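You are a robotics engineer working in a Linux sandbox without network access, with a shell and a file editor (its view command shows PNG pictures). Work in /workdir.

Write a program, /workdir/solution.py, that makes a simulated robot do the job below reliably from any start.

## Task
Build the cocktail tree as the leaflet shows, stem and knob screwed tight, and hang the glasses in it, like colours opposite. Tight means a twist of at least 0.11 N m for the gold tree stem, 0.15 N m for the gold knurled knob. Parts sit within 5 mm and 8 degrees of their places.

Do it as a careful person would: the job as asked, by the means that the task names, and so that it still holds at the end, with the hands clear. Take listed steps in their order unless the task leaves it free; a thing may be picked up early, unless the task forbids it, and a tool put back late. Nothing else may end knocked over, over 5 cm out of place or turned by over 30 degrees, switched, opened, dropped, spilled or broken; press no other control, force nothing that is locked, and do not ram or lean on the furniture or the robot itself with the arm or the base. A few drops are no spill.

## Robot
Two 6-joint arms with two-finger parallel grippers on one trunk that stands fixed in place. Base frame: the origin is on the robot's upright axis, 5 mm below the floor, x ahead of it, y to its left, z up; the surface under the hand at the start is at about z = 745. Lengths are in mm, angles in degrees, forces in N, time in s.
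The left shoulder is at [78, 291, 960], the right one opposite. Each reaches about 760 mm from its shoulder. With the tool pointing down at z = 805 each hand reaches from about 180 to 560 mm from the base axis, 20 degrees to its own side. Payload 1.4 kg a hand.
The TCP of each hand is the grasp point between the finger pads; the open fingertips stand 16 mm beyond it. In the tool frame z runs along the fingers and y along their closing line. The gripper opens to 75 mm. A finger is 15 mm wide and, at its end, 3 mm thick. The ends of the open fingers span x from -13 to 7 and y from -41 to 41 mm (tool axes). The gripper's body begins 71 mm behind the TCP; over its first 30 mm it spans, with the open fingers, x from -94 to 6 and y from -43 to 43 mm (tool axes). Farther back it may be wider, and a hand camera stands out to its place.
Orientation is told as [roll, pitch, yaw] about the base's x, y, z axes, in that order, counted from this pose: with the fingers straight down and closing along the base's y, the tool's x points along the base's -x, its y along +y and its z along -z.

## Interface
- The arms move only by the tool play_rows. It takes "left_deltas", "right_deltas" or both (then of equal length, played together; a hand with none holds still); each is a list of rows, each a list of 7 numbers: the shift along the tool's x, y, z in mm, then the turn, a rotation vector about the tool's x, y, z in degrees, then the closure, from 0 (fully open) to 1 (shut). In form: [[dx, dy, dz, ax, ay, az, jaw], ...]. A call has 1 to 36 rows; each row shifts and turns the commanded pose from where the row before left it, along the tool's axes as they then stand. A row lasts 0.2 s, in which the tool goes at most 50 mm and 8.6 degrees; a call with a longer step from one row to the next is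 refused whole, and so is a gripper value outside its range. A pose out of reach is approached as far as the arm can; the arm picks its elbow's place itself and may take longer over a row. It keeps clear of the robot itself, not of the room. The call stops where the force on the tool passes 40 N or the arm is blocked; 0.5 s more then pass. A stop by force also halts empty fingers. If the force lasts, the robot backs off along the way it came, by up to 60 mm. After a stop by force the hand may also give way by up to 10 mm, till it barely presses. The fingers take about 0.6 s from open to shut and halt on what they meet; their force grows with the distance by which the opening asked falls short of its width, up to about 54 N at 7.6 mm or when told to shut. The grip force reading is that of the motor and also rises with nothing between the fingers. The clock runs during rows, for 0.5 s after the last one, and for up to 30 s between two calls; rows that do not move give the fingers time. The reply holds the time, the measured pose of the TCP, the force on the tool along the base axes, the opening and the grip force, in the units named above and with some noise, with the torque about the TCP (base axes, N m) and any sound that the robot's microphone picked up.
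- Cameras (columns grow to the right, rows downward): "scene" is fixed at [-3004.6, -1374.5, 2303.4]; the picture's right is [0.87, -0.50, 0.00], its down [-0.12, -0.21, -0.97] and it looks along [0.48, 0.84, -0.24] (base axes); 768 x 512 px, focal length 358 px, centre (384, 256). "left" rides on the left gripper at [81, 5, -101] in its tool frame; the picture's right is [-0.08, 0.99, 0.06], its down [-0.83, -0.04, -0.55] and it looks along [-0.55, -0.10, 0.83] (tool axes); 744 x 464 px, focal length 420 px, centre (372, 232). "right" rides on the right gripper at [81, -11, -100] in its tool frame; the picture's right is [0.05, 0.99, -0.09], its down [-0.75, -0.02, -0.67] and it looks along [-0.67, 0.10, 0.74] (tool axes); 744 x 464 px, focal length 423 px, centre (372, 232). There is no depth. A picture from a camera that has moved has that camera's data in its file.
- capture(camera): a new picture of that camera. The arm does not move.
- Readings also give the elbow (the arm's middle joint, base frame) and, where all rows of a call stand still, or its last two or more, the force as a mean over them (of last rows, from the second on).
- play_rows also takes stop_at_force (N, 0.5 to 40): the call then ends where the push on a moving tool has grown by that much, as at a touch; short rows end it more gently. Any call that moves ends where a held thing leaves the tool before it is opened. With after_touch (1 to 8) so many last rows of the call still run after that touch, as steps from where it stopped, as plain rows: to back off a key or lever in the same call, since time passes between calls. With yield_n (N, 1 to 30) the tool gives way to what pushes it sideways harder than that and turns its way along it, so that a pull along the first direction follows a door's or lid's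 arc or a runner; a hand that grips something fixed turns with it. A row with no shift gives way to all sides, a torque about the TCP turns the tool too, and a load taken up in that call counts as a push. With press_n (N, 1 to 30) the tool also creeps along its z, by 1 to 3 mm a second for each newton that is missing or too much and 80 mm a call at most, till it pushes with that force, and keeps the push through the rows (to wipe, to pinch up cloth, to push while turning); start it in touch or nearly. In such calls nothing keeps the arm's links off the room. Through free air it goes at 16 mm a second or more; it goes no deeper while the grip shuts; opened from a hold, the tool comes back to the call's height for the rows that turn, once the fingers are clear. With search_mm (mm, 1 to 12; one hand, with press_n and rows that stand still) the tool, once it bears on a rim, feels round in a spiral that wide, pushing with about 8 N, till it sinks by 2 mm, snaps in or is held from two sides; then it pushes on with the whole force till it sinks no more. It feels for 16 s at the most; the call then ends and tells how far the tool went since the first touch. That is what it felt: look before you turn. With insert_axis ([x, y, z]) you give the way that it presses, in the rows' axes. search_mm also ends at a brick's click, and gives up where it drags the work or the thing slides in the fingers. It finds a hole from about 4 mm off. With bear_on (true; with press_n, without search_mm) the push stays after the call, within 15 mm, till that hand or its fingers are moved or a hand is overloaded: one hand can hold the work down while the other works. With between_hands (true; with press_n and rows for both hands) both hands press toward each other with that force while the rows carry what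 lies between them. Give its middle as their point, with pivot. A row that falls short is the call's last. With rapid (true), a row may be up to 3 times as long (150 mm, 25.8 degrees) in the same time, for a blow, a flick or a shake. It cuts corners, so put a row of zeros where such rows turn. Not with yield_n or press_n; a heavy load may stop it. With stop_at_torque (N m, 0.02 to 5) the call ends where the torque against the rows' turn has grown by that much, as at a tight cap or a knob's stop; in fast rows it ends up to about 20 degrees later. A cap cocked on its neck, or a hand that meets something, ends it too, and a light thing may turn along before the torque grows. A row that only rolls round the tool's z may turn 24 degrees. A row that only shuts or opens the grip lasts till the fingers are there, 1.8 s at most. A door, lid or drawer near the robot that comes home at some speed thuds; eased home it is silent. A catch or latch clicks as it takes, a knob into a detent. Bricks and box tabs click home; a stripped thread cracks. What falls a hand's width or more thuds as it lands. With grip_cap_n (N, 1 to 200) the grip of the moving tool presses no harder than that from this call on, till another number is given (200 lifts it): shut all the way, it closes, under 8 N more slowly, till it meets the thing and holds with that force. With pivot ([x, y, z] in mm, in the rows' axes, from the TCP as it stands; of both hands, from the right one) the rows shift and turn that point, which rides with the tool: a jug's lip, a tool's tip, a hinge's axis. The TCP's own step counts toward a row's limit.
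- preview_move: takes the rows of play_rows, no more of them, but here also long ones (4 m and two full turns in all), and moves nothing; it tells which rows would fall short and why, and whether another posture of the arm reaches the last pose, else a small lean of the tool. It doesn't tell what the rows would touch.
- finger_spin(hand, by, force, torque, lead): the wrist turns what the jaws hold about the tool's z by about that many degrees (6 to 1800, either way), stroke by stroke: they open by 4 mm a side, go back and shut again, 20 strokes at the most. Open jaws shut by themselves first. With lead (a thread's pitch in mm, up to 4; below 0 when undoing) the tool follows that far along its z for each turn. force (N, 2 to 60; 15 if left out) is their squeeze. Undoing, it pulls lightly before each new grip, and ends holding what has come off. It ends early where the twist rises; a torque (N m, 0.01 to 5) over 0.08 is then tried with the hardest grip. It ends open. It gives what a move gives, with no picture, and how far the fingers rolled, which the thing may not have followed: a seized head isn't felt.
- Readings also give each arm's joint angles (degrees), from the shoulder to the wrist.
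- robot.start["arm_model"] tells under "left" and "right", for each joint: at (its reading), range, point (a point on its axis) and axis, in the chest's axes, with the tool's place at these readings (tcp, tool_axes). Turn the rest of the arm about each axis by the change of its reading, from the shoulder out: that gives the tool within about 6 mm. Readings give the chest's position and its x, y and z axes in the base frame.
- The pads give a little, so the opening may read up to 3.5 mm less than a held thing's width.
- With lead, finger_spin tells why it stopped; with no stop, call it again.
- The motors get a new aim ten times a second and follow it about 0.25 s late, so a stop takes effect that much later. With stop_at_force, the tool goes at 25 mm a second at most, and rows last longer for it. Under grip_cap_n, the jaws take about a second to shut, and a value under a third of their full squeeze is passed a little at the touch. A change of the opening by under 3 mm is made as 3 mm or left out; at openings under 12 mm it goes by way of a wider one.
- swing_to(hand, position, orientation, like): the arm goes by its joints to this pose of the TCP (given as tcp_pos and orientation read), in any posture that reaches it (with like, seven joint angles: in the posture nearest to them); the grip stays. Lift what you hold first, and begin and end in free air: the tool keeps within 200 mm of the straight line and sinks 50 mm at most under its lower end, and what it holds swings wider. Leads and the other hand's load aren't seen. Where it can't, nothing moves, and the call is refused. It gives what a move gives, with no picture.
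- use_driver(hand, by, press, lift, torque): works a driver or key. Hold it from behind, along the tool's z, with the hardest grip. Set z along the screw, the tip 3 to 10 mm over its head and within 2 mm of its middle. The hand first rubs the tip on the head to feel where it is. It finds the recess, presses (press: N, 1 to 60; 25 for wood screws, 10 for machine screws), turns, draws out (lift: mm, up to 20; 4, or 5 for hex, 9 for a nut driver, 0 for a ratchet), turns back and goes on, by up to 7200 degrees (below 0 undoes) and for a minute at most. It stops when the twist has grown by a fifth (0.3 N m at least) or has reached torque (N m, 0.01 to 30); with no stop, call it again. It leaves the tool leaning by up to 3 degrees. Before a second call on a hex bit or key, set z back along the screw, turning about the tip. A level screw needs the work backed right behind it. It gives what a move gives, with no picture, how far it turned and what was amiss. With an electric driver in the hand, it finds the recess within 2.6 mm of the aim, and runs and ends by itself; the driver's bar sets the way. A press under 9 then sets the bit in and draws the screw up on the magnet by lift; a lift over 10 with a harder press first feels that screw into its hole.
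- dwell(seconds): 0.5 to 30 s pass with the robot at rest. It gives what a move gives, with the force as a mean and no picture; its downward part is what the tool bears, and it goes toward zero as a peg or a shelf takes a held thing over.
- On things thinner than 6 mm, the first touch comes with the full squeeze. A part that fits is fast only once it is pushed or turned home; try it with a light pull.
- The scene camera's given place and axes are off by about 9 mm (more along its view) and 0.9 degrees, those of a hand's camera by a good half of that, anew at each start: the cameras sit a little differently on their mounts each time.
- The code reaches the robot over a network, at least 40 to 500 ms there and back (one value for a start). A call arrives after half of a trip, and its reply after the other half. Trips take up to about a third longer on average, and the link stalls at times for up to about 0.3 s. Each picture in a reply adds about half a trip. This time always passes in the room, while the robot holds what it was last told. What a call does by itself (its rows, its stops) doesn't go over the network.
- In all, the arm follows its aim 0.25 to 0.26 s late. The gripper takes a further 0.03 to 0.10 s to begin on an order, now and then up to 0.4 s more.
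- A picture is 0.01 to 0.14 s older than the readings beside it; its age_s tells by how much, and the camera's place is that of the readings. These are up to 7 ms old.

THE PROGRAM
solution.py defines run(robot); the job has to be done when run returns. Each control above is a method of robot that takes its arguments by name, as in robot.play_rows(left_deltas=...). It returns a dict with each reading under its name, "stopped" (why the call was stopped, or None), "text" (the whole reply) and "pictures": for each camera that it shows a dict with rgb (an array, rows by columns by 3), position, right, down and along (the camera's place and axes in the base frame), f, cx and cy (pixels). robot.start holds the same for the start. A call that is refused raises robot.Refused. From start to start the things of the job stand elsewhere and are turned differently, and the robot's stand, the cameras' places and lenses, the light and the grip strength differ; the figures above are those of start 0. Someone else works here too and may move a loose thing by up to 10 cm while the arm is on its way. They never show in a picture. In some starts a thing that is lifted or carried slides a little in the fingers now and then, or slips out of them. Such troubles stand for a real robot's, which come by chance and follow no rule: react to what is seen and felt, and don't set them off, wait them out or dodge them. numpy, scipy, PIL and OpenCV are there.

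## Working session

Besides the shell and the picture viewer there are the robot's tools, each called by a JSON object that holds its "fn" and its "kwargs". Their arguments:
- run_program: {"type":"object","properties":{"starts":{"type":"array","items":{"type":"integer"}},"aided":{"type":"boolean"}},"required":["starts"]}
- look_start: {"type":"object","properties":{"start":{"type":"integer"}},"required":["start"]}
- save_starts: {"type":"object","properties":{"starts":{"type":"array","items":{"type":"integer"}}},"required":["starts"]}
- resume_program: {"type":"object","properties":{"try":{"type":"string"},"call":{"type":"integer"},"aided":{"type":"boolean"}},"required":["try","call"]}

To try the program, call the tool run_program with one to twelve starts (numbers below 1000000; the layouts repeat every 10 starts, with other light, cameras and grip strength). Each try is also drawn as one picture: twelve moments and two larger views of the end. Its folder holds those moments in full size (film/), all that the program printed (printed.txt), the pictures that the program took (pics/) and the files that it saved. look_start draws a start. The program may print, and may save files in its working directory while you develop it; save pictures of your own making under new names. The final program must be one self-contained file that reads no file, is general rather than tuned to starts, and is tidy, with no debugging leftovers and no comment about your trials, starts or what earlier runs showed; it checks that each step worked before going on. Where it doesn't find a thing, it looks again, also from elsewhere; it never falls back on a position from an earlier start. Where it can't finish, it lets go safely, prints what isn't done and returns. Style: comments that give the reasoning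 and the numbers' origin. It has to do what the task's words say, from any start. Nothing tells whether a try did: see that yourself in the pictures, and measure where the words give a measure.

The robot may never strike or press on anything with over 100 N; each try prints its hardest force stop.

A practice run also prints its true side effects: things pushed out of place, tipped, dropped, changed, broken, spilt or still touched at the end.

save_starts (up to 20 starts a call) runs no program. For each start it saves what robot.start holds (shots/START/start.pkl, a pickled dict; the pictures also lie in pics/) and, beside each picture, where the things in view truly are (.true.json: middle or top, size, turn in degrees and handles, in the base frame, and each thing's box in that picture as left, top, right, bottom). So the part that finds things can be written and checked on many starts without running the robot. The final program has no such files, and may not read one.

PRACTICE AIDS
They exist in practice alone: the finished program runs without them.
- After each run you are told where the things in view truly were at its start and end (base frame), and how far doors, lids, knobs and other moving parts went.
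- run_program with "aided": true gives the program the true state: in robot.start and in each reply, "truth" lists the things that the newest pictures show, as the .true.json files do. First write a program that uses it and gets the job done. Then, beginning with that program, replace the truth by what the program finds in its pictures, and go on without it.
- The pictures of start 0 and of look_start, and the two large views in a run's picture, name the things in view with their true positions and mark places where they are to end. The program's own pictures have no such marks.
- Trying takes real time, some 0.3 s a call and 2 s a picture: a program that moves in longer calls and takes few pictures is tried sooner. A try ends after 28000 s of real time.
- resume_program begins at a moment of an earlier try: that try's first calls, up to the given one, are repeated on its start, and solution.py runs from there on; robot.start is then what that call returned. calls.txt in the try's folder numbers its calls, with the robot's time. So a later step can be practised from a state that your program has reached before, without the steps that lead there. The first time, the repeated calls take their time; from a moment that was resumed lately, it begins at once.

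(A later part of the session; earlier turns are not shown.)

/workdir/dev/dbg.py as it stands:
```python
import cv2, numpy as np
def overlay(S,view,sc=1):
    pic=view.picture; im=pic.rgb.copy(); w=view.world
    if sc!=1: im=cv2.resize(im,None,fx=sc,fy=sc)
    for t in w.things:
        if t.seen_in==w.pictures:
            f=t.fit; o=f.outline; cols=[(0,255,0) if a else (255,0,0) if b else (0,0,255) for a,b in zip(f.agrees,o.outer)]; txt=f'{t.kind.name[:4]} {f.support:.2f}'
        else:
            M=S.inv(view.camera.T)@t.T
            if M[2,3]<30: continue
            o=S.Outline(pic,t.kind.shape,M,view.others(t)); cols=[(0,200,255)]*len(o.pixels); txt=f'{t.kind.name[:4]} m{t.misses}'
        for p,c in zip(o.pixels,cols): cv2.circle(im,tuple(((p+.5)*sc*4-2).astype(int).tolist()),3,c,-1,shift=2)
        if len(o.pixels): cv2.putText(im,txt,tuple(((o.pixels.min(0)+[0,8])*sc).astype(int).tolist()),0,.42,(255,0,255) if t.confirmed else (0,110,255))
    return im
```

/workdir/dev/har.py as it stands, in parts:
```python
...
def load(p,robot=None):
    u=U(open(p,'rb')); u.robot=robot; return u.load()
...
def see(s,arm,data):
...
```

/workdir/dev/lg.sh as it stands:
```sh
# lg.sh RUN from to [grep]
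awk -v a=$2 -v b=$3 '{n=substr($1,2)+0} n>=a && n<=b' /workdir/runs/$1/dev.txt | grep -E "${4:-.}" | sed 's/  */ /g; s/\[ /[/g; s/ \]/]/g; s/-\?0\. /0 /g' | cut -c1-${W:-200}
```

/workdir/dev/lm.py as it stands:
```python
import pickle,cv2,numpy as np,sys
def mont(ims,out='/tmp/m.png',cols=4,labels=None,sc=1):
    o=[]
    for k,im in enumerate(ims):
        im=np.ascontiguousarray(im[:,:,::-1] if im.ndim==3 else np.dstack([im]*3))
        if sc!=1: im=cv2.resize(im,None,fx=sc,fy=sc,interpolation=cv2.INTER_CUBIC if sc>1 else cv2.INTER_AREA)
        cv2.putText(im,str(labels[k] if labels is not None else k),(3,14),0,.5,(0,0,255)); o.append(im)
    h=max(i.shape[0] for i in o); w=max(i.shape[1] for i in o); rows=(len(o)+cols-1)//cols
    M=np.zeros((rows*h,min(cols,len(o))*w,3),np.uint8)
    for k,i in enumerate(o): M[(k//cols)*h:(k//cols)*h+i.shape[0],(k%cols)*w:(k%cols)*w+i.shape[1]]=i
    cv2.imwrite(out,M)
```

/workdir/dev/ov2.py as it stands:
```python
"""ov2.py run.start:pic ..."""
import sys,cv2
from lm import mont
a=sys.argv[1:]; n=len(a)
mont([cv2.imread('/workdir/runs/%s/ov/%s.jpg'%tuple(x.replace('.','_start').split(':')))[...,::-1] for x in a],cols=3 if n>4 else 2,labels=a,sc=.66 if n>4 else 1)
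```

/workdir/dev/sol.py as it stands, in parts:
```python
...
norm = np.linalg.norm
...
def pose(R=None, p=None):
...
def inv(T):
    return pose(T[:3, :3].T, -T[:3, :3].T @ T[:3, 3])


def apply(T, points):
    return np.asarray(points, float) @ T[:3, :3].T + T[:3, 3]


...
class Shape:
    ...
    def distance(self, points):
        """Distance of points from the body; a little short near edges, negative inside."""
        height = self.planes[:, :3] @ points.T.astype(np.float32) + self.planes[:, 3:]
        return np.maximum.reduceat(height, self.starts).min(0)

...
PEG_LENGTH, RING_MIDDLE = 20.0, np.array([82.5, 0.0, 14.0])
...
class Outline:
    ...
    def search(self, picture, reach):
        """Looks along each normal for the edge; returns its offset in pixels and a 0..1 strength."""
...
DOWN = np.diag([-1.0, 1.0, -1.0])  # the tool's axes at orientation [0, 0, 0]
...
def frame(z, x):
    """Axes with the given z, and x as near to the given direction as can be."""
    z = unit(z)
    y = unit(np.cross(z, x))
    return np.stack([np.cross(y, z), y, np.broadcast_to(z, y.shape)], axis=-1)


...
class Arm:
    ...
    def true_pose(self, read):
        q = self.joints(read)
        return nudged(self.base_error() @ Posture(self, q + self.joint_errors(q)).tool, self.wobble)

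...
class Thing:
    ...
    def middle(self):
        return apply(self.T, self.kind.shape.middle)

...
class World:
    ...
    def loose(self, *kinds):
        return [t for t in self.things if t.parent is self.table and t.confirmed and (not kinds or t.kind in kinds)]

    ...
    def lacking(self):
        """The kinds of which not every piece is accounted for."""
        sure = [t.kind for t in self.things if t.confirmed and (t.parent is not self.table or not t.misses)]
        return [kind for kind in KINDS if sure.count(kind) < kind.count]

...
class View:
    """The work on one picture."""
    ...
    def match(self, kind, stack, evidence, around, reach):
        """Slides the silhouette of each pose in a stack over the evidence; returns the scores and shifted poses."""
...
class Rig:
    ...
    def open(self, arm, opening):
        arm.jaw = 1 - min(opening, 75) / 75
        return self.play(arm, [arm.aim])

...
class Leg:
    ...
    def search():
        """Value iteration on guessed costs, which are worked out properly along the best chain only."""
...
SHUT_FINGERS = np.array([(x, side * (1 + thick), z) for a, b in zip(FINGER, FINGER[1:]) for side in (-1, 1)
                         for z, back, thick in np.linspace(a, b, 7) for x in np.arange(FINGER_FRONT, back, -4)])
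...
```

{"fn": "run_program", "kwargs": {"starts": [5,7,18,28,6,16], "aided": true}}

```text
start 5: the program ran to its end; ended at 819 s after 422 calls; force stops 0; side effects: ct stem is still touched; picture: runs/027_start5/film.png
truly, at the start (base frame, mm): marble tree foot middle [560.0, 167.0, 760.0], turned 57.0 degrees; gold tree branch middle [436.0, 346.0, 744.0], turned -79.0 degrees; purple cordial glass middle [474.0, -169.0, 776.0], turned 148.0 degrees; gold tree branch middle [577.0, 593.0, 744.0], turned -2.0 degrees; gold tree branch middle [733.0, 369.0, 744.0], turned 22.0 degrees; purple cordial glass middle [519.0, -43.0, 776.0], turned -118.0 degrees; pink cordial glass middle [739.0, -332.0, 776.0], turned 149.0 degrees; gold tree stem middle [450.0, -300.0, 758.0], turned 144.0 degrees; gold knurled knob middle [744.0, 22.0, 751.0], turned -180.0 degrees; wooden muddler middle [511.0, -695.0, 802.0], turned -75.0 degrees; beech branch rest middle [573.0, 416.0, 751.0], turned -103.0 degrees
truly, at the end (base frame, mm): marble tree foot middle [436.0, 197.0, 760.0], turned 62.0 degrees; gold tree branch middle [432.0, 435.0, 744.0], turned 120.0 degrees; purple cordial glass middle [421.0, -150.0, 776.0], turned 147.0 degrees; gold tree branch middle [577.0, 593.0, 744.0], turned -2.0 degrees; purple cordial glass middle [519.0, -43.0, 776.0], turned -118.0 degrees; gold tree branch middle [438.0, 573.0, 744.0], turned 151.0 degrees; pink cordial glass middle [739.0, -332.0, 776.0], turned 149.0 degrees; gold tree stem middle [378.0, 403.0, 839.0], turned 101.0 degrees; beech branch rest middle [573.0, 416.0, 751.0], turned -103.0 degrees
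370 Setback: the right arm was stopped on its way: stopped in row 1 (right hand): the held thing left the tool; the commanded pose is now the measured one.
[422] END 0 pics 97 cpu 202

start 7: the program ran to its end; ended at 379 s after 214 calls; force stops 0; side effects: ct stem is still touched; picture: runs/027_start7/film.png
truly, at the start (base frame, mm): marble tree foot middle [698.0, 43.0, 765.0], turned -92.0 degrees; walnut hub middle [515.0, 59.0, 757.0], turned 5.0 degrees; gold tree branch middle [820.0, 482.0, 749.0], turned -1.0 degrees; purple cordial glass middle [620.0, -117.0, 781.0], turned 98.0 degrees; gold tree branch middle [491.0, 224.0, 749.0], turned -117.0 degrees; pink cordial glass middle [766.0, -139.0, 781.0], turned -82.0 degrees; gold tree branch middle [759.0, 250.0, 749.0], turned 9.0 degrees; purple cordial glass middle [506.0, -136.0, 781.0], turned -48.0 degrees; gold tree branch middle [543.0, 409.0, 749.0], turned 126.0 degrees; pink cordial glass middle [566.0, -349.0, 781.0], turned -43.0 degrees; gold tree stem middle [647.0, -208.0, 763.0], turned 55.0 degrees; gold knurled knob middle [505.0, -42.0, 756.0], turned -158.0 degrees
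truly, at the end (base frame, mm): marble tree foot middle [446.0, 203.0, 765.0], turned -36.0 degrees; purple cordial glass middle [620.0, -117.0, 781.0], turned 98.0 degrees; gold tree branch middle [417.0, -52.0, 749.0], turned -118.0 degrees; pink cordial glass middle [766.0, -139.0, 781.0], turned -82.0 degrees; purple cordial glass middle [506.0, -136.0, 781.0], turned -48.0 degrees; pink cordial glass middle [566.0, -349.0, 781.0], turned -43.0 degrees; gold tree stem middle [397.0, 10.0, 841.0], turned 174.0 degrees; gold knurled knob middle [505.0, -42.0, 756.0], turned -158.0 degrees
[214] END 0 pics 48 cpu 36

start 18: the program ran to its end; ended at 2168 s after 1082 calls; force stops 0; side effects: none; picture: runs/027_start18/film.png
truly, at the start (base frame, mm): marble tree foot middle [664.0, 77.0, 768.0], turned -79.0 degrees; walnut hub middle [857.0, -115.0, 761.0], turned 60.0 degrees; gold tree branch middle [619.0, 423.0, 769.0], turned -150.0 degrees; purple cordial glass middle [693.0, -125.0, 785.0], turned -10.0 degrees; gold tree branch middle [766.0, 276.0, 753.0], turned 100.0 degrees; pink cordial glass middle [507.0, -111.0, 785.0], turned 68.0 degrees; gold tree branch middle [486.0, 217.0, 753.0], turned -88.0 degrees; purple cordial glass middle [834.0, -11.0, 785.0], turned 65.0 degrees; gold tree branch middle [659.0, 272.0, 769.0], turned 162.0 degrees; pink cordial glass middle [678.0, -272.0, 785.0], turned 55.0 degrees; gold tree stem middle [901.0, -302.0, 767.0], turned 142.0 degrees; gold knurled knob middle [488.0, 90.0, 759.0], turned -97.0 degrees; beech branch rest middle [624.0, 393.0, 760.0], turned -67.0 degrees
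truly, at the end (base frame, mm): marble tree foot middle [466.0, 191.0, 768.0], turned -23.0 degrees; walnut hub middle [872.0, -112.0, 761.0], turned 62.0 degrees; gold tree branch middle [619.0, 423.0, 769.0], turned -150.0 degrees; purple cordial glass middle [621.0, -139.0, 776.0], turned -84.0 degrees; gold tree branch middle [497.0, 462.0, 753.0], turned 120.0 degrees; pink cordial glass middle [507.0, -111.0, 785.0], turned 68.0 degrees; gold tree branch middle [505.0, -356.0, 753.0], turned 1.0 degrees; purple cordial glass middle [845.0, -20.0, 785.0], turned 59.0 degrees; gold tree branch middle [497.0, 563.0, 753.0], turned 150.0 degrees; pink cordial glass middle [676.0, -274.0, 785.0], turned 57.0 degrees; gold tree stem middle [901.0, -302.0, 767.0], turned 142.0 degrees; gold knurled knob middle [461.0, -239.0, 770.0], turned 120.0 degrees
Not done: 1 x stem not in the tree.
Not done: 1 x hub not in the tree.
Not done: 1 x knob not in the tree.
Not done: 4 x branch not in the tree.
Not done: 4 x glass not in the tree.
[1082] END 0 pics 264 cpu 367

start 28: the program ran to its end; ended at 1294 s after 599 calls; force stops 0; side effects: none; picture: runs/027_start28/film.png
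truly, at the start (base frame, mm): marble tree foot middle [664.0, 77.0, 765.0], turned -79.0 degrees; walnut hub middle [857.0, -114.0, 757.0], turned 60.0 degrees; gold tree branch middle [618.0, 423.0, 765.0], turned -150.0 degrees; purple cordial glass middle [693.0, -124.0, 781.0], turned -10.0 degrees; gold tree branch middle [766.0, 276.0, 749.0], turned 100.0 degrees; pink cordial glass middle [507.0, -111.0, 781.0], turned 68.0 degrees; gold tree branch middle [486.0, 217.0, 749.0], turned -88.0 degrees; purple cordial glass middle [834.0, -11.0, 781.0], turned 65.0 degrees; gold tree branch middle [659.0, 272.0, 765.0], turned 162.0 degrees; pink cordial glass middle [678.0, -272.0, 781.0], turned 55.0 degrees; gold tree stem middle [901.0, -301.0, 763.0], turned 142.0 degrees; gold knurled knob middle [488.0, 91.0, 756.0], turned -97.0 degrees
truly, at the end (base frame, mm): marble tree foot middle [443.0, 210.0, 765.0], turned -52.0 degrees; walnut hub middle [875.0, -114.0, 757.0], turned 66.0 degrees; gold tree branch middle [618.0, 423.0, 765.0], turned -150.0 degrees; purple cordial glass middle [693.0, -124.0, 781.0], turned -10.0 degrees; gold tree branch middle [495.0, 466.0, 749.0], turned 121.0 degrees; pink cordial glass middle [507.0, -111.0, 781.0], turned 68.0 degrees; gold tree branch middle [529.0, -290.0, 749.0], turned 8.0 degrees; purple cordial glass middle [836.0, -12.0, 781.0], turned 64.0 degrees; gold tree branch middle [530.0, -419.0, 749.0], turned 5.0 degrees; pink cordial glass middle [676.0, -273.0, 781.0], turned 58.0 degrees; gold tree stem middle [901.0, -301.0, 763.0], turned 142.0 degrees
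210 Setback: the right arm was stopped on its way: stopped in row 4 (right hand): the held thing left the tool; the commanded pose is now the measured one.
267 Setback: the right arm was stopped on its way: stopped in row 5 (right hand): the held thing left the tool; the commanded pose is now the measured one.
597 Setback: the right arm was stopped on its way: stopped in row 5 (right hand): the held thing left the tool; the commanded pose is now the measured one.
Not done: 1 x stem not in the tree.
Not done: 1 x hub not in the tree.
Not done: 1 x knob not in the tree.
Not done: 4 x branch not in the tree.
Not done: 4 x glass not in the tree.
[599] END 0 pics 150 cpu 243

start 6: the program ran to its end; ended at 1283 s after 686 calls; force stops 0; side effects: none; picture: runs/027_start6/film.png
truly, at the start (base frame, mm): marble tree foot middle [462.0, 269.0, 767.0], turned -70.0 degrees; walnut hub middle [290.0, 52.0, 760.0], turned -5.0 degrees; gold tree branch middle [334.0, 588.0, 766.0], turned -81.0 degrees; purple cordial glass middle [374.0, -109.0, 784.0], turned -23.0 degrees; gold tree branch middle [463.0, 723.0, 752.0], turned -135.0 degrees; pink cordial glass middle [584.0, 53.0, 784.0], turned -58.0 degrees; gold tree branch middle [536.0, 475.0, 752.0], turned 129.0 degrees; purple cordial glass middle [480.0, 65.0, 784.0], turned 163.0 degrees; gold tree branch middle [220.0, 491.0, 752.0], turned 180.0 degrees; pink cordial glass middle [466.0, -121.0, 784.0], turned -35.0 degrees; gold tree stem middle [270.0, 278.0, 765.0], turned 118.0 degrees; gold knurled knob middle [265.0, 147.0, 758.0], turned -67.0 degrees; beech branch rest middle [380.0, 531.0, 759.0], turned -105.0 degrees
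truly, at the end (base frame, mm): marble tree foot middle [462.0, 269.0, 767.0], turned -70.0 degrees; walnut hub middle [337.0, 358.0, 760.0], turned 40.0 degrees; gold tree branch middle [281.0, 671.0, 752.0], turned 150.0 degrees; purple cordial glass middle [374.0, -109.0, 784.0], turned -23.0 degrees; gold tree branch middle [463.0, 723.0, 752.0], turned -135.0 degrees; pink cordial glass middle [584.0, 53.0, 784.0], turned -58.0 degrees; gold tree branch middle [536.0, 475.0, 752.0], turned 129.0 degrees; purple cordial glass middle [480.0, 65.0, 784.0], turned 163.0 degrees; gold tree branch middle [621.0, 237.0, 752.0], turned 37.0 degrees; pink cordial glass middle [435.0, -221.0, 784.0], turned -63.0 degrees; gold tree stem middle [270.0, 278.0, 765.0], turned 118.0 degrees; gold knurled knob middle [265.0, 147.0, 758.0], turned -67.0 degrees; wooden muddler middle [431.0, -648.0, 809.0], turned -84.0 degrees; small bitters bottle middle [439.0, -718.0, 792.0], turned -84.0 degrees; gold shaker tin middle [526.0, -638.0, 797.0], turned -84.0 degrees; gold jigger middle [446.0, -792.0, 784.0], turned -84.0 degrees
[34] tumbled branch
[38] found branch [-0.2 -0.   1. ]
[38] set right [-0.2 -0.   1. ] 0
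[56] tumbled pink glass
[66] found pink glass [-1.  -0.   0.2]
[87] set right [ 0. -0.  1.] 0
[124] tumbled branch
[130] found branch [ 0.2  1.  -0. ]
[166] set right [-0.2  0.   1. ] 0
[185] tumbled hub
236 Setback: the hub is nowhere to be seen.
299 Setback: the hub is nowhere to be seen.
364 Setback: the hub is nowhere to be seen.
427 Setback: the hub is nowhere to be seen.
490 Setback: the hub is nowhere to be seen.
555 Setback: the hub is nowhere to be seen.
620 Setback: the hub is nowhere to be seen.
685 Setback: the hub is nowhere to be seen.
[686] END 0 pics 229 cpu 90

start 16: the program ran to its end; ended at 597 s after 339 calls; force stops 0; side effects: none; picture: runs/027_start16/film.png
truly, at the start (base frame, mm): marble tree foot middle [522.0, 175.0, 752.0], turned -70.0 degrees; walnut hub middle [350.0, -42.0, 745.0], turned -5.0 degrees; gold tree branch middle [394.0, 494.0, 751.0], turned -81.0 degrees; purple cordial glass middle [434.0, -203.0, 769.0], turned -23.0 degrees; gold tree branch middle [524.0, 629.0, 737.0], turned -135.0 degrees; pink cordial glass middle [644.0, -41.0, 769.0], turned -58.0 degrees; gold tree branch middle [596.0, 381.0, 737.0], turned 129.0 degrees; purple cordial glass middle [540.0, -29.0, 769.0], turned 163.0 degrees; gold tree branch middle [281.0, 397.0, 737.0], turned 180.0 degrees; pink cordial glass middle [526.0, -215.0, 769.0], turned -35.0 degrees; gold tree stem middle [330.0, 184.0, 751.0], turned 118.0 degrees; gold knurled knob middle [326.0, 53.0, 743.0], turned -67.0 degrees; beech branch rest middle [440.0, 437.0, 744.0], turned -105.0 degrees
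truly, at the end (base frame, mm): marble tree foot middle [522.0, 175.0, 752.0], turned -70.0 degrees; walnut hub middle [589.0, -242.0, 745.0], turned -1.0 degrees; gold tree branch middle [323.0, -159.0, 737.0], turned 0.0 degrees; purple cordial glass middle [404.0, -42.0, 769.0], turned -73.0 degrees; gold tree branch middle [524.0, 629.0, 737.0], turned -135.0 degrees; pink cordial glass middle [644.0, -41.0, 769.0], turned -58.0 degrees; gold tree branch middle [596.0, 381.0, 737.0], turned 129.0 degrees; purple cordial glass middle [540.0, -29.0, 769.0], turned 163.0 degrees; gold tree branch middle [441.0, -320.0, 737.0], turned 89.0 degrees; pink cordial glass middle [293.0, 617.0, 769.0], turned -54.0 degrees; gold tree stem middle [330.0, 184.0, 751.0], turned 118.0 degrees; gold knurled knob middle [295.0, 39.0, 743.0], turned -155.0 degrees
[35] tumbled branch
[40] found branch [ 0. -0. -1.]
[98] set right [-0.2  0.   1. ] 0
108 Setback: the right arm was stopped on its way: stopped in row 6 (right hand): the held thing left the tool; the commanded pose is now the measured one.
125 Setback: the place for the pink glass is no longer free.
[153] tumbled pink glass
[159] found pink glass [-1.   0.   0.1]
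[192] set right [-0. -0.  1.] 0
[221] tumbled branch
[225] found branch [ 0.  0. -1.]
[277] set right [-0.2 -0.   1. ] 0
[295] tumbled hub
[299] found hub [ 0. -0.  1.]
[299] set right [ 0. -0.  1.] 0
[316] tumbled purple glass
[320] found purple glass [-1. -0. -0.]
[339] set right [-0.  0.  1.] 0
[339] END 0 pics 88 cpu 56
```

```bash
cd /workdir/dev; W=120 bash lg.sh 027_start6 183 215 "PIC" | head -12; W=110 bash lg.sh 027_start5 40 422 ">> (push|put|lay|rake)|##" | sed 's/\.[0-9]*//g; s/>> //; s/stop\[.*//' | tr '\n' ';' ; sed -n 372,460p ../src/f_world.py
```

```text
[187 302] PIC 48 l 0.3s 5 
[189 304] PIC 49 l 0.3s 5 
[191 308] PIC 50 l 0.2s 5 
[193 312] PIC 51 l 0.3s 4 
[195 316] PIC 52 l 0.7s 5 
[197 320] PIC 53 l 0.2s 5 
[199 325] PIC 54 l 0.1s 1 
[201 328] PIC 55 l 0.1s 3 
[203 332] PIC 56 l 0.1s 2 
[205 337] PIC 57 l 0.2s 4 
[207 341] PIC 58 l 0.6s 4 
[209 345] PIC 59 l 0.2s 1 
[88 130] put_down left ;[99 151] push right hub[767 -199 752];[127 212] put_down right ;[143 234] put_down right ;[156 258] push left branch[781 212 744];[180 303] put_down left ;[197 333] push left knob[741 20 757];[213 377] push left knob[744 18 755];[228 424] push right knob[746 -9 750];[241 462] push left knob[738 13 750];[257 509] push right knob[749 2 750];[273 552] push left knob[743 41 751];[287 592] push left knob[752 60 751];[299 626] push left knob[696 26 751];[322 677] put_down left ;[338 700] put_down right ;[355 717] put_down right ;[369 740] put_down right ;[370 741] ## TROUBLE the right arm was stopped on its way: stopped in row 1 (right hand): the held thing left ;[385 763] put_down right ;[404 790] put_down left ;[422 819] ## END 0 pics 97 cpu 202;        ray = C[:3, :3] @ self.picture.rays(pixel)
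        return C[:3, 3] + ray * (self.world.height + height - C[2, 3]) / min(ray[2], -1e-3)

    def discover(self):
        """Tries to explain each patch of a part's material that no known thing accounts for."""
        picture = self.picture
        for colour in (MARBLE, BEECH, PINK, PURPLE, WALNUT, GOLD):
            kinds, tried = [k for k in KINDS if k.colour == colour], np.zeros(picture.bright.shape, np.uint8)
            if not set(kinds) & set(self.world.lacking()):
                continue
            least = {MARBLE: 5000, BEECH: 4000, GOLD: 300}.get(colour, 1100)  # mm2: about a third of a silhouette
            hidden = None
            for _ in range(10):
                if hidden is None:
                    others = self.others()
                    hidden = self.explained(colour, others)
                free = (picture.maps[colour] > 0.5).astype(np.uint8) & ~hidden & ~tried
                free = cv2.morphologyEx(cv2.medianBlur(free, 3), cv2.MORPH_CLOSE, np.ones((5, 5), np.uint8))
                _, labels, stats, centres = cv2.connectedComponentsWithStats(free)
                patches = []
                for label in np.flatnonzero(stats[1:, cv2.CC_STAT_AREA] > 80) + 1:
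                    at = self.on_plane(centres[label], 15)
                    depth = apply(inv(self.camera.T), at)[2]
                    area = stats[label, cv2.CC_STAT_AREA] * (depth / picture.f) ** 2
                    boss = any(t.kind is FOOT and norm((t.T[:3, 3] - self.on_plane(centres[label], BOSS_TOP))[:2]) < 15
                               for t in self.world.things) and colour == GOLD
                    if least < area < 35 * least and depth < 850 and not boss and self.surrounded(labels == label) \
                            and self.world.table_margin(at[None], wary=False)[0] > 0:
                        patches.append((area, label))
                if not patches:
                    break
                label = max(patches)[1]
                corner, size = stats[label, :2], stats[label, 2:4]
                kind, fit = self.identify(kinds, corner + size / 2, size.max() / 2, stats[label, cv2.CC_STAT_AREA],
                                          self.evidence(colour, hidden), others)
                if fit and self.add(kind, fit):
                    hidden = None
                else:
                    tried |= labels == label

    def surrounded(self, patch):
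        """Whether a patch has table top beside it, unlike the floor or the things on other furniture."""
        picture = self.picture
        patch = patch[::2, ::2].astype(np.uint8)
        around = cv2.dilate(patch, np.ones((15, 15), np.uint8)) > patch
        table = (picture.chroma < 0.1) & (picture.bright > 85) | (picture.maps[MARBLE] > 0.5)
        return table[::2, ::2][around].mean() > 0.15

    def explained(self, colour, bodies):
        """The pixels in which no further thing of that material could show."""
        return self.picture.paint([b for b in bodies if b[0].colours[0] in (BLACK, colour) or b[0].radius < 85], 3)

    def challenge(self, thing):
        """A branch's ring fits whichever way its bar points, so a poor fit has to stand against other poses."""
        old = thing.fit
        if old.support < 0.88 and old.share > 0.6 * old.support:
            others, around = self.others(thing), self.picture.project(apply(old.M, RING_MIDDLE))
            reach = 45 * self.picture.f / old.M[2, 3]
            _, fit = self.identify([BRANCH], around, reach, 300, self.evidence(GOLD, self.explained(GOLD, others)), others)
            if fit and fit.merit > 1.2 * old.merit and norm(step_between(old.M, fit.M)[3:]) > 12:
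                if abs(apply(self.camera.T @ fit.M, BRANCH.skin)[:, 2].min() - self.world.height) < 12:
                    self.put(thing, fit)

    def identify(self, kinds, around, reach, area, evidence, others):
        """Tries every resting pose of the kinds on a patch; returns the kind and fit that explain it best."""
        back = inv(self.camera.T)
        best = (0, None, None)
        for kind in kinds:
            stack = []
            for R, height in kind.rests:
                upright = R[2, 2] > 0.99
                period = 1 if upright and kind.shape.is_round else kind.period if upright else 360
                for yaw in range(0, period, 12 if kind.shape.radius > 50 else 18):
                    turned = rot(yaw * Z) @ R
                    middle = turned @ kind.shape.middle
                    stack.append(back @ pose(turned, self.on_plane(around, height + middle[2]) - middle))
            reach = max(reach, 0.6 * kind.shape.radius * self.picture.f / stack[0][2, 3])
            scores, moved = self.match(kind, np.array(stack), evidence, around, reach)
            for index in np.argsort(-scores)[:8 if kind is BRANCH else 3]:
                if scores[index] < 0.12 * min(area, 3000):
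                    break
                M = moved[index]
                about = step_map(back, M[:3, 3] - apply(M, kind.shape.middle))
                tilt = 12 if kind is BRANCH else 4
                loose = about @ spread(12, (tilt, tilt, 15)) @ about.T
                fit = Fit(self.picture, kind.shape, M, loose, others, (14, 9, 6, 4, 3, 2))
                if self.convincing(kind, fit, 0.55 if kind in GLASSES else 0.66) and fit.share > 0.38:
                    upside_down = (self.camera.T @ fit.M)[2, 2] < -0.5  # rare, and much alike from above
                    merit = fit.merit * kind.shape.spacing * (0.85 if upside_down else 1)
```

```bash
cd /workdir/dev; grep "PIC\|>> push" ../runs/027_start5/dev.txt | awk -F'[][ ]' '$2>=197 && $2<=313' | sed 's/\.[0-9]*//g; s/  */ /g' | cut -c1-70 | head -24 | tr '\n' ';'; python3 ov2.py 027.6:48 027.6:49 027.6:51 027.6:52 027.6:53 027.6:50
```

```text
[197 333] PIC 47 r 0s 1 ;[197 333] >> push left knob[741 20 757];[200 352] PIC 48 l 0s 2 pink[ 1 -4 -1 0 0 0 ] s0/0;[211 372] PIC 49 l 0s 2 knob[ 64 -24 -0 -0 0 -0] s1/1;[213 377] PIC 50 l 0s 4 ;[213 377] >> push left knob[744 18 755];[215 392] PIC 51 l 0s 2 ;[225 415] PIC 52 l 0s 1 knob[39 -0 -4 0 -0 50] s0/0;[228 424] PIC 53 r 0s 1 ;[228 424] >> push right knob[746 -9 750];[230 438] PIC 54 r 0s 1 ;[239 456] PIC 55 r 0s 1 knob[ 33 12 -0 0 0 -91] s0/0;[241 462] PIC 56 r 0s 4 ;[241 462] >> push left knob[738 13 750];[244 481] PIC 57 l 0s 2 ;[252 498] PIC 58 l 0s 1 pink m1; knob[42 9 -0 -0 -0 86] s1/1;[255 506] PIC 59 r 0s 1 ;[257 509] PIC 60 r 0s 1 ;[257 509] >> push right knob[749 2 750];[259 524] PIC 61 r 0s 1 ;[270 544] PIC 62 r 0s 1 knob[ 64 -9 0 -0 0 104] s0/0;[273 552] PIC 63 l 0s 4 ;[273 552] >> push left knob[743 41 751 ];[275 568] PIC 64 l 0s 1 knob[-35 17 -0 -0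 0 179] s0/0;
```

View /tmp/m.png

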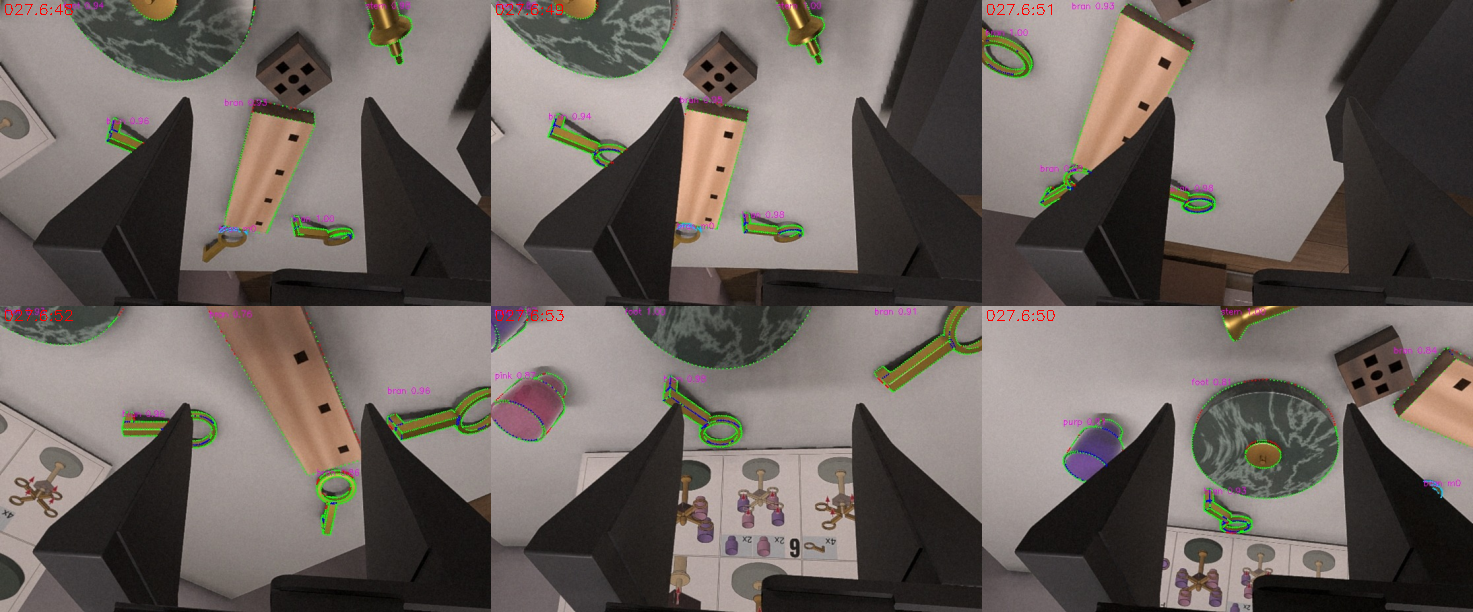

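```bash
cd /workdir/dev; cat gt.py | head -12; cat > dc.py <<'EOF'
"""why not discovered: dc.py 027.6:48 COLOUR"""
from har import *
r,n=sys.argv[1].replace('.','_start').split(':')
w,arm,data=load(f'/workdir/runs/{r}/ov/{n}.pkl'); data['rgb']=cv2.imdecode(data['rgb'],1); w.white=w.white*1.; w.not_white=w.not_white*1.
print([k.name for k in w.lacking()])
f=View.identify
def g(s,kinds,around,*a):
    k,fit=f(s,kinds,around,*a); print('identify',kinds[0].name,around,a[:2],fit and (fit.support,fit.share)); return k,fit
View.identify=g
ad=View.add
View.add=lambda s,k,fit:(lambda r:(print('add',r),r)[1])(ad(s,k,fit))
v=w.see(arm,data); c=getattr(S,sys.argv[2])
cv2.imwrite('/tmp/m.png',cv2.resize(np.hstack([data['rgb'][...,::-1],cv2.cvtColor((255*np.clip(v.picture.maps[c],0,1)).astype(np.uint8),8)]),None,fx=.6,fy=.6))
EOF
python3 dc.py 027.6:48 WALNUT; sed -n 1,62p ../src/d_vision.py | grep -v '^$' | tail -52
```

```text
"""gt.py run:pic... : print gate statistics"""
from crop import *
ab=World.absorb; up=World.update; cur=[None]
def absorb(s,cam,node,shape,fit,gate=np.inf):
    M,J=s.relative(cam,node); st=step_between(M,fit.M); R=cam.T[:3,:3]
    cur[0]=(getattr(getattr(node,'kind',0),'name','hand'),round(fit.support,2),np.r_[R@st[:3],R@st[3:]]); return ab(s,cam,node,shape,fit,gate)
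def update(s,H,miss,noise,gate=np.inf):
    x=miss@np.linalg.solve(H@s.P@H.T+noise,miss)
    if cur[0] and x>8: print('  ',*cur[0],round(x))
    cur[0]=None; return up(s,H,miss,noise,gate)
World.absorb=absorb; World.update=update
for a in sys.argv[1:]:
['hub']
identify hub [420.5 203.5] (np.float64(146.5), np.int32(22434)) None
# ======================================================================================================
# Pictures
# ======================================================================================================
# Each material's hue angle in the plane of (log R/G, log G/B) after white balance on the table: centre,
# half width, and the chroma from which it counts. Measured in hand-camera pictures under varied light.
HUES = {GOLD: (87, 25, 0.25), WALNUT: (31, 24, 0.10), MARBLE: (158, 42, 0.06), BEECH: (50, 13, 0.16),
        PINK: (-20, 23, 0.085), PURPLE: (-70, 26, 0.085)}
def ramp(value, middle, width):
    return np.clip((value - middle) / width + 0.5, 0, 1)
def sample(image, at):
    """Bilinear samples of an image at an array of pixel positions."""
    at = at.astype(np.float32)
    return cv2.remap(image, at[..., 0], at[..., 1], cv2.INTER_LINEAR, borderMode=cv2.BORDER_REPLICATE)
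class Picture:
    """A hand camera's picture, with a 0..1 map for each material. Poses here are in the camera's frame."""
    def __init__(self, data, whites):
        self.rgb, self.f = data["rgb"], data["f"]
        self.centre = np.array([data["cx"], data["cy"]]) - 0.5
        self.size = np.array(self.rgb.shape[1::-1])
        smooth = cv2.GaussianBlur(self.rgb.astype(np.float32), (0, 0), 0.9)
        red, green, blue = cv2.split(smooth)
        a, b = np.log((red + 6) / (green + 6)), np.log((green + 6) / (blue + 6))  # 6: tames the grain of dark pixels
        self.bright = cv2.max(red, cv2.max(green, blue))
        neutral = (self.bright < 246) & (green > 90) & (abs(a) < 0.22) & (abs(b) < 0.22)
        # The table is white, so most neutral pixels tell the camera's colour cast; `whites` keeps its history.
        if neutral.mean() > 0.25 or not whites:
            whites.append([np.median(c[neutral][::7]) if neutral.any() else 0.0 for c in (a, b)])
        white = np.median(whites, axis=0)
        self.chroma, hue = cv2.cartToPolar(a - float(white[0]), b - float(white[1]), angleInDegrees=True)
        self.chroma -= float(norm(white)) * ramp(self.bright, 246, 8)  # clipped pixels have lost the cast
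        self.maps = {}
        for colour, (middle, half, least) in HUES.items():
            off = abs(abs(hue - (middle + 180) % 360) - 180)
            self.maps[colour] = ramp(half - off, 0, 8) * ramp(self.chroma, least, least)
        # A flat gold face that mirrors a lamp is white, and whiter than the table.
        dimmest = cv2.min(red, cv2.min(green, blue))
        glare = ramp(dimmest, max(212.0, float(np.percentile(dimmest[::6, ::6], 92)) + 22), 10)
        self.maps[GOLD] = np.maximum(self.maps[GOLD], cv2.dilate(glare, np.ones((3, 3), np.uint8)))
        self.maps[BLACK] = ramp(-self.bright, -115, 130) * ramp(-self.chroma, -0.3, 0.2)
        # Glossy walnut and marble can look plain dark grey, and glare cannot be told from an overexposed table.
        plain = 1 - np.max([self.maps[colour] for colour in HUES if colour != BEECH], axis=0)
        dark = plain * ramp(-self.bright / float(np.percentile(self.bright[::6, ::6], 90)), -0.5, 0.2)
        self.may_be = dict(self.maps)
        for colour, alike in ((WALNUT, dark), (MARBLE, dark), (GOLD, ramp(dimmest, 244, 12))):
            self.may_be[colour] = np.maximum(self.maps[colour], 0.7 * alike)
        # Shadows change brightness but not colour, so colour differences weigh more in locating an edge.
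        self.tones = cv2.merge([(red + green + blue) / 3, 2 * (red - green), 2 * (green - blue)])
    def project(self, points):
        return points[..., :2] / np.maximum(points[..., 2:], 1.0) * self.f + self.centre
    def rays(self, pixels):
        xy = (np.asarray(pixels, float) - self.centre) / self.f
        return np.concatenate([xy, np.ones(xy.shape[:-1] + (1,))], axis=-1)
```

View /tmp/m.png

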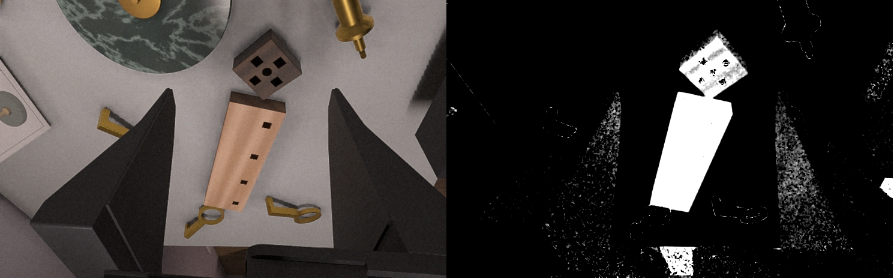

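```bash
cd /workdir/dev; cat > pu.py <<'EOF'
"""pu.py RUN : each push: where the tip went relative to the thing"""
from har import *
import re
r=sys.argv[1].replace('.','_start'); L=open(f'/workdir/runs/{r}/dev.txt').read().split('\n'); cnt=0
for i,l in enumerate(L):
    m=re.match(r'\[(\d+) \d+\] ([lr]) 20 \[',l)
    if not m or not any('>> push' in x for x in L[i-16:i]) or not re.search(r' -?0\. +-?0\. +-?0\. *\]',l): continue
    kind=[x for x in L[:i] if '>> push' in x][-1]; mid=np.array(re.search(r'\[([^\]]*)\] *$',kind).group(1).split(),float)
    pic=next(int(x.split('PIC ')[1].split()[0]) for x in L[i::-1] if 'PIC' in x); nxt=next(x for x in L[i:] if 'PIC' in x)
    w,arm,data=load(f'/workdir/runs/{r}/ov/{pic}.pkl'); data['rgb']=cv2.imdecode(data['rgb'],1); w.white=w.white*1.; w.not_white=w.not_white*1.; w.see(arm,data)
    t=min(w.loose(),key=lambda t:norm(t.middle-mid)); tip=apply(arm.held.local,RING_MIDDLE-4*Z) if arm.held else 16*Z
    G=pose(frame(Z,t.middle-arm.base),[*t.middle[:2],w.height])
    def at(x):
        p,o=[np.array(y.split(),float) for y in re.search(r'-> \[([^\]]*)\] \[([^\]]*)\]',x).groups()]
        return inv(G)@arm.true_pose(pose(Rotation.from_euler('xyz',o,degrees=True).as_matrix()@DOWN,p))
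    w2=load(f'/workdir/runs/{r}/ov/{pic+2}.pkl')[0]; t2=min(w2.loose(t.kind),key=lambda u:norm(u.middle-mid),default=t)
    a=at(L[i-1]); pts=apply(arm.held.local,BRANCH.bulk) if arm.held else SHUT_FINGERS
    print(m.group(1),'pic',pic,m.group(2),t.kind.name[:4],round(norm((t.middle-arm.base)[:2])),'ax',(inv(G)@t.T)[:3,2],'tip',apply(a,tip).round(),'->',apply(at(l),tip).round(),'x',a[:3,0],'gap',round(t.kind.shape.distance(apply(inv(t.T)@G@a,pts)).min(),1),'moved',apply(inv(G),t2.middle)[:2].round())
    cnt+=1
    if cnt>=int(sys.argv[2]): break
EOF
python3 pu.py 027.5 11;  python3 pu.py 027.18 9; python3 pu.py 027.28 7
```

```text
108 pic 26 r hub 713 ax [-0.  0.  1.] tip [-22. -13.  32.] -> [-98. -40.  24.] x [ 0.2  1.  -0.2] gap 3.5 moved [-14.  -4.]
165 pic 39 l bran 726 ax [-0.1  0.2  1. ] tip [26.  5. 26.] -> [-47. -28.  27.] x [ 0.2 -1.  -0.1] gap 3.3 moved [-54. -29.]
207 pic 48 l knob 738 ax [ 0.9  0.4 -0. ] tip [10. -4. 41.] -> [-73.  -6.  36.] x [ 0.2  1.  -0.1] gap 5.8 moved [ 2. -3.]
221 pic 51 l knob 740 ax [ 0.9  0.4 -0. ] tip [ 3. 21.  9.] -> [ -9. -45.   3.] x [ 0.2 -1.  -0.1] gap 0.8 moved [ 11. -25.]
235 pic 54 r knob 744 ax [ 0.9  0.5 -0. ] tip [  4. -23.  13.] -> [-23.  51.   3.] x [ 0.2  1.  -0.1] gap -1.6 moved [ 3. 25.]
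248 pic 57 l knob 736 ax [ 0.9 -0.3 -0. ] tip [ 5. 27. 12.] -> [ -8. -45.   2.] x [ 0.2  1.  -0.1] gap -0.7 moved [14. -5.]
266 pic 61 r knob 752 ax [0.9 0.3 0. ] tip [  3. -27.  14.] -> [-10.  53.   3.] x [ 0.2  1.  -0.1] gap 1.2 moved [13. 40.]
281 pic 64 l knob 736 ax [ 1.  -0.2  0. ] tip [ 22. -19.  24.] -> [-44.  32.  17.] x [ 0.2 -1.  -0.1] gap 2.1 moved [-5. 24.]
293 pic 67 l knob 732 ax [ 1.  -0.3 -0. ] tip [19. 20. 19.] -> [-33. -32.  19.] x [ 0.2 -1.  -0.1] gap 1.2 moved [-41. -48.]
305 pic 70 l knob 692 ax [ 1.  -0.1  0. ] tip [33. -4. 16.] -> [-44.   4.  21.] x [ 0.2  1.  -0.1] gap -0.5 moved [-73.   4.]
129 pic 31 l bran 711 ax [-0.   0.2  1. ] tip [17. 12. 21.] -> [-29. -48.  22.] x [ 0.2 -1.  -0.1] gap 0.4 moved [-45. -55.]
206 pic 51 r hub 820 ax [-0. -0.  1.] tip [-56. -10.  39.] -> [-138.  -21.   26.] x [-0. -1.  0.] gap 0.9 moved [ 2. -2.]
217 pic 54 r hub 822 ax [-0. -0.  1.] tip [-56.  -9.  30.] -> [-133.  -15.   26.] x [-0. -1.  0.] gap -1.3 moved [ 4. -3.]
228 pic 57 r hub 826 ax [-0. -0.  1.] tip [-52. -20.  41.] -> [-119.  -38.   32.] x [-0. -1.  0.] gap 0.4 moved [5. 4.]
240 pic 60 r hub 831 ax [-0. -0.  1.] tip [-52. -20.  42.] -> [-123.  -36.   27.] x [-0. -1.  0.] gap 1.6 moved [2. 1.]
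254 pic 63 r hub 833 ax [-0. -0.  1.] tip [-53.  10.  47.] -> [-120.   28.   42.] x [-0.  1.  0.] gap 2.7 moved [ 1. -2.]
289 pic 71 r purp 827 ax [0. 0. 1.] tip [-58.  -1.  31.] -> [-137.   -0.   26.] x [-0.  1.  0.] gap 2.5 moved [ 0. -0.]
302 pic 74 r purp 828 ax [ 0. -0.  1.] tip [-50.  31.  28.] -> [-116.   68.   26.] x [-0.  1.  0.] gap 2.2 moved [-0. -1.]
313 pic 77 r purp 827 ax [ 0. -0.  1.] tip [-58.  -1.  27.] -> [-136.    1.   27.] x [-0. -1.  0.] gap 2.2 moved [-1. -0.]
138 pic 30 l bran 713 ax [-0.   0.2  1. ] tip [17. 12. 20.] -> [-29. -47.  22.] x [ 0.2 -1.  -0.1] gap -0.4 moved [-47. -55.]
334 pic 84 r hub 818 ax [ 0. -0.  1.] tip [-57. -11.  35.] -> [-137.  -20.   25.] x [-0. -1.  0.] gap -1.4 moved [ 2. -3.]
345 pic 87 r hub 821 ax [ 0. -0.  1.] tip [-58. -10.  27.] -> [-138.  -16.   25.] x [-0. -1.  0.] gap -2.3 moved [ 5. -2.]
357 pic 90 r hub 825 ax [ 0. -0.  1.] tip [-53. -10.  39.] -> [-135.  -19.   26.] x [-0. -1.  0.] gap -0.6 moved [ 4. -2.]
368 pic 93 r hub 829 ax [ 0. -0.  1.] tip [-52. -22.  39.] -> [-126.  -44.   35.] x [-0. -1.  0.] gap -0.5 moved [5. 4.]
381 pic 96 r hub 834 ax [ 0. -0.  1.] tip [-53.   9.  49.] -> [-93.  15.  38.] x [-0.  1.  0.] gap 3.5 moved [ 2. -2.]
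427 pic 108 l purp 842 ax [0. 0. 1.] tip [-43. -38.  28.] -> [-103.  -87.   28.] x [-0. -1.  0.] gap 2.3 moved [-1. -0.]
```

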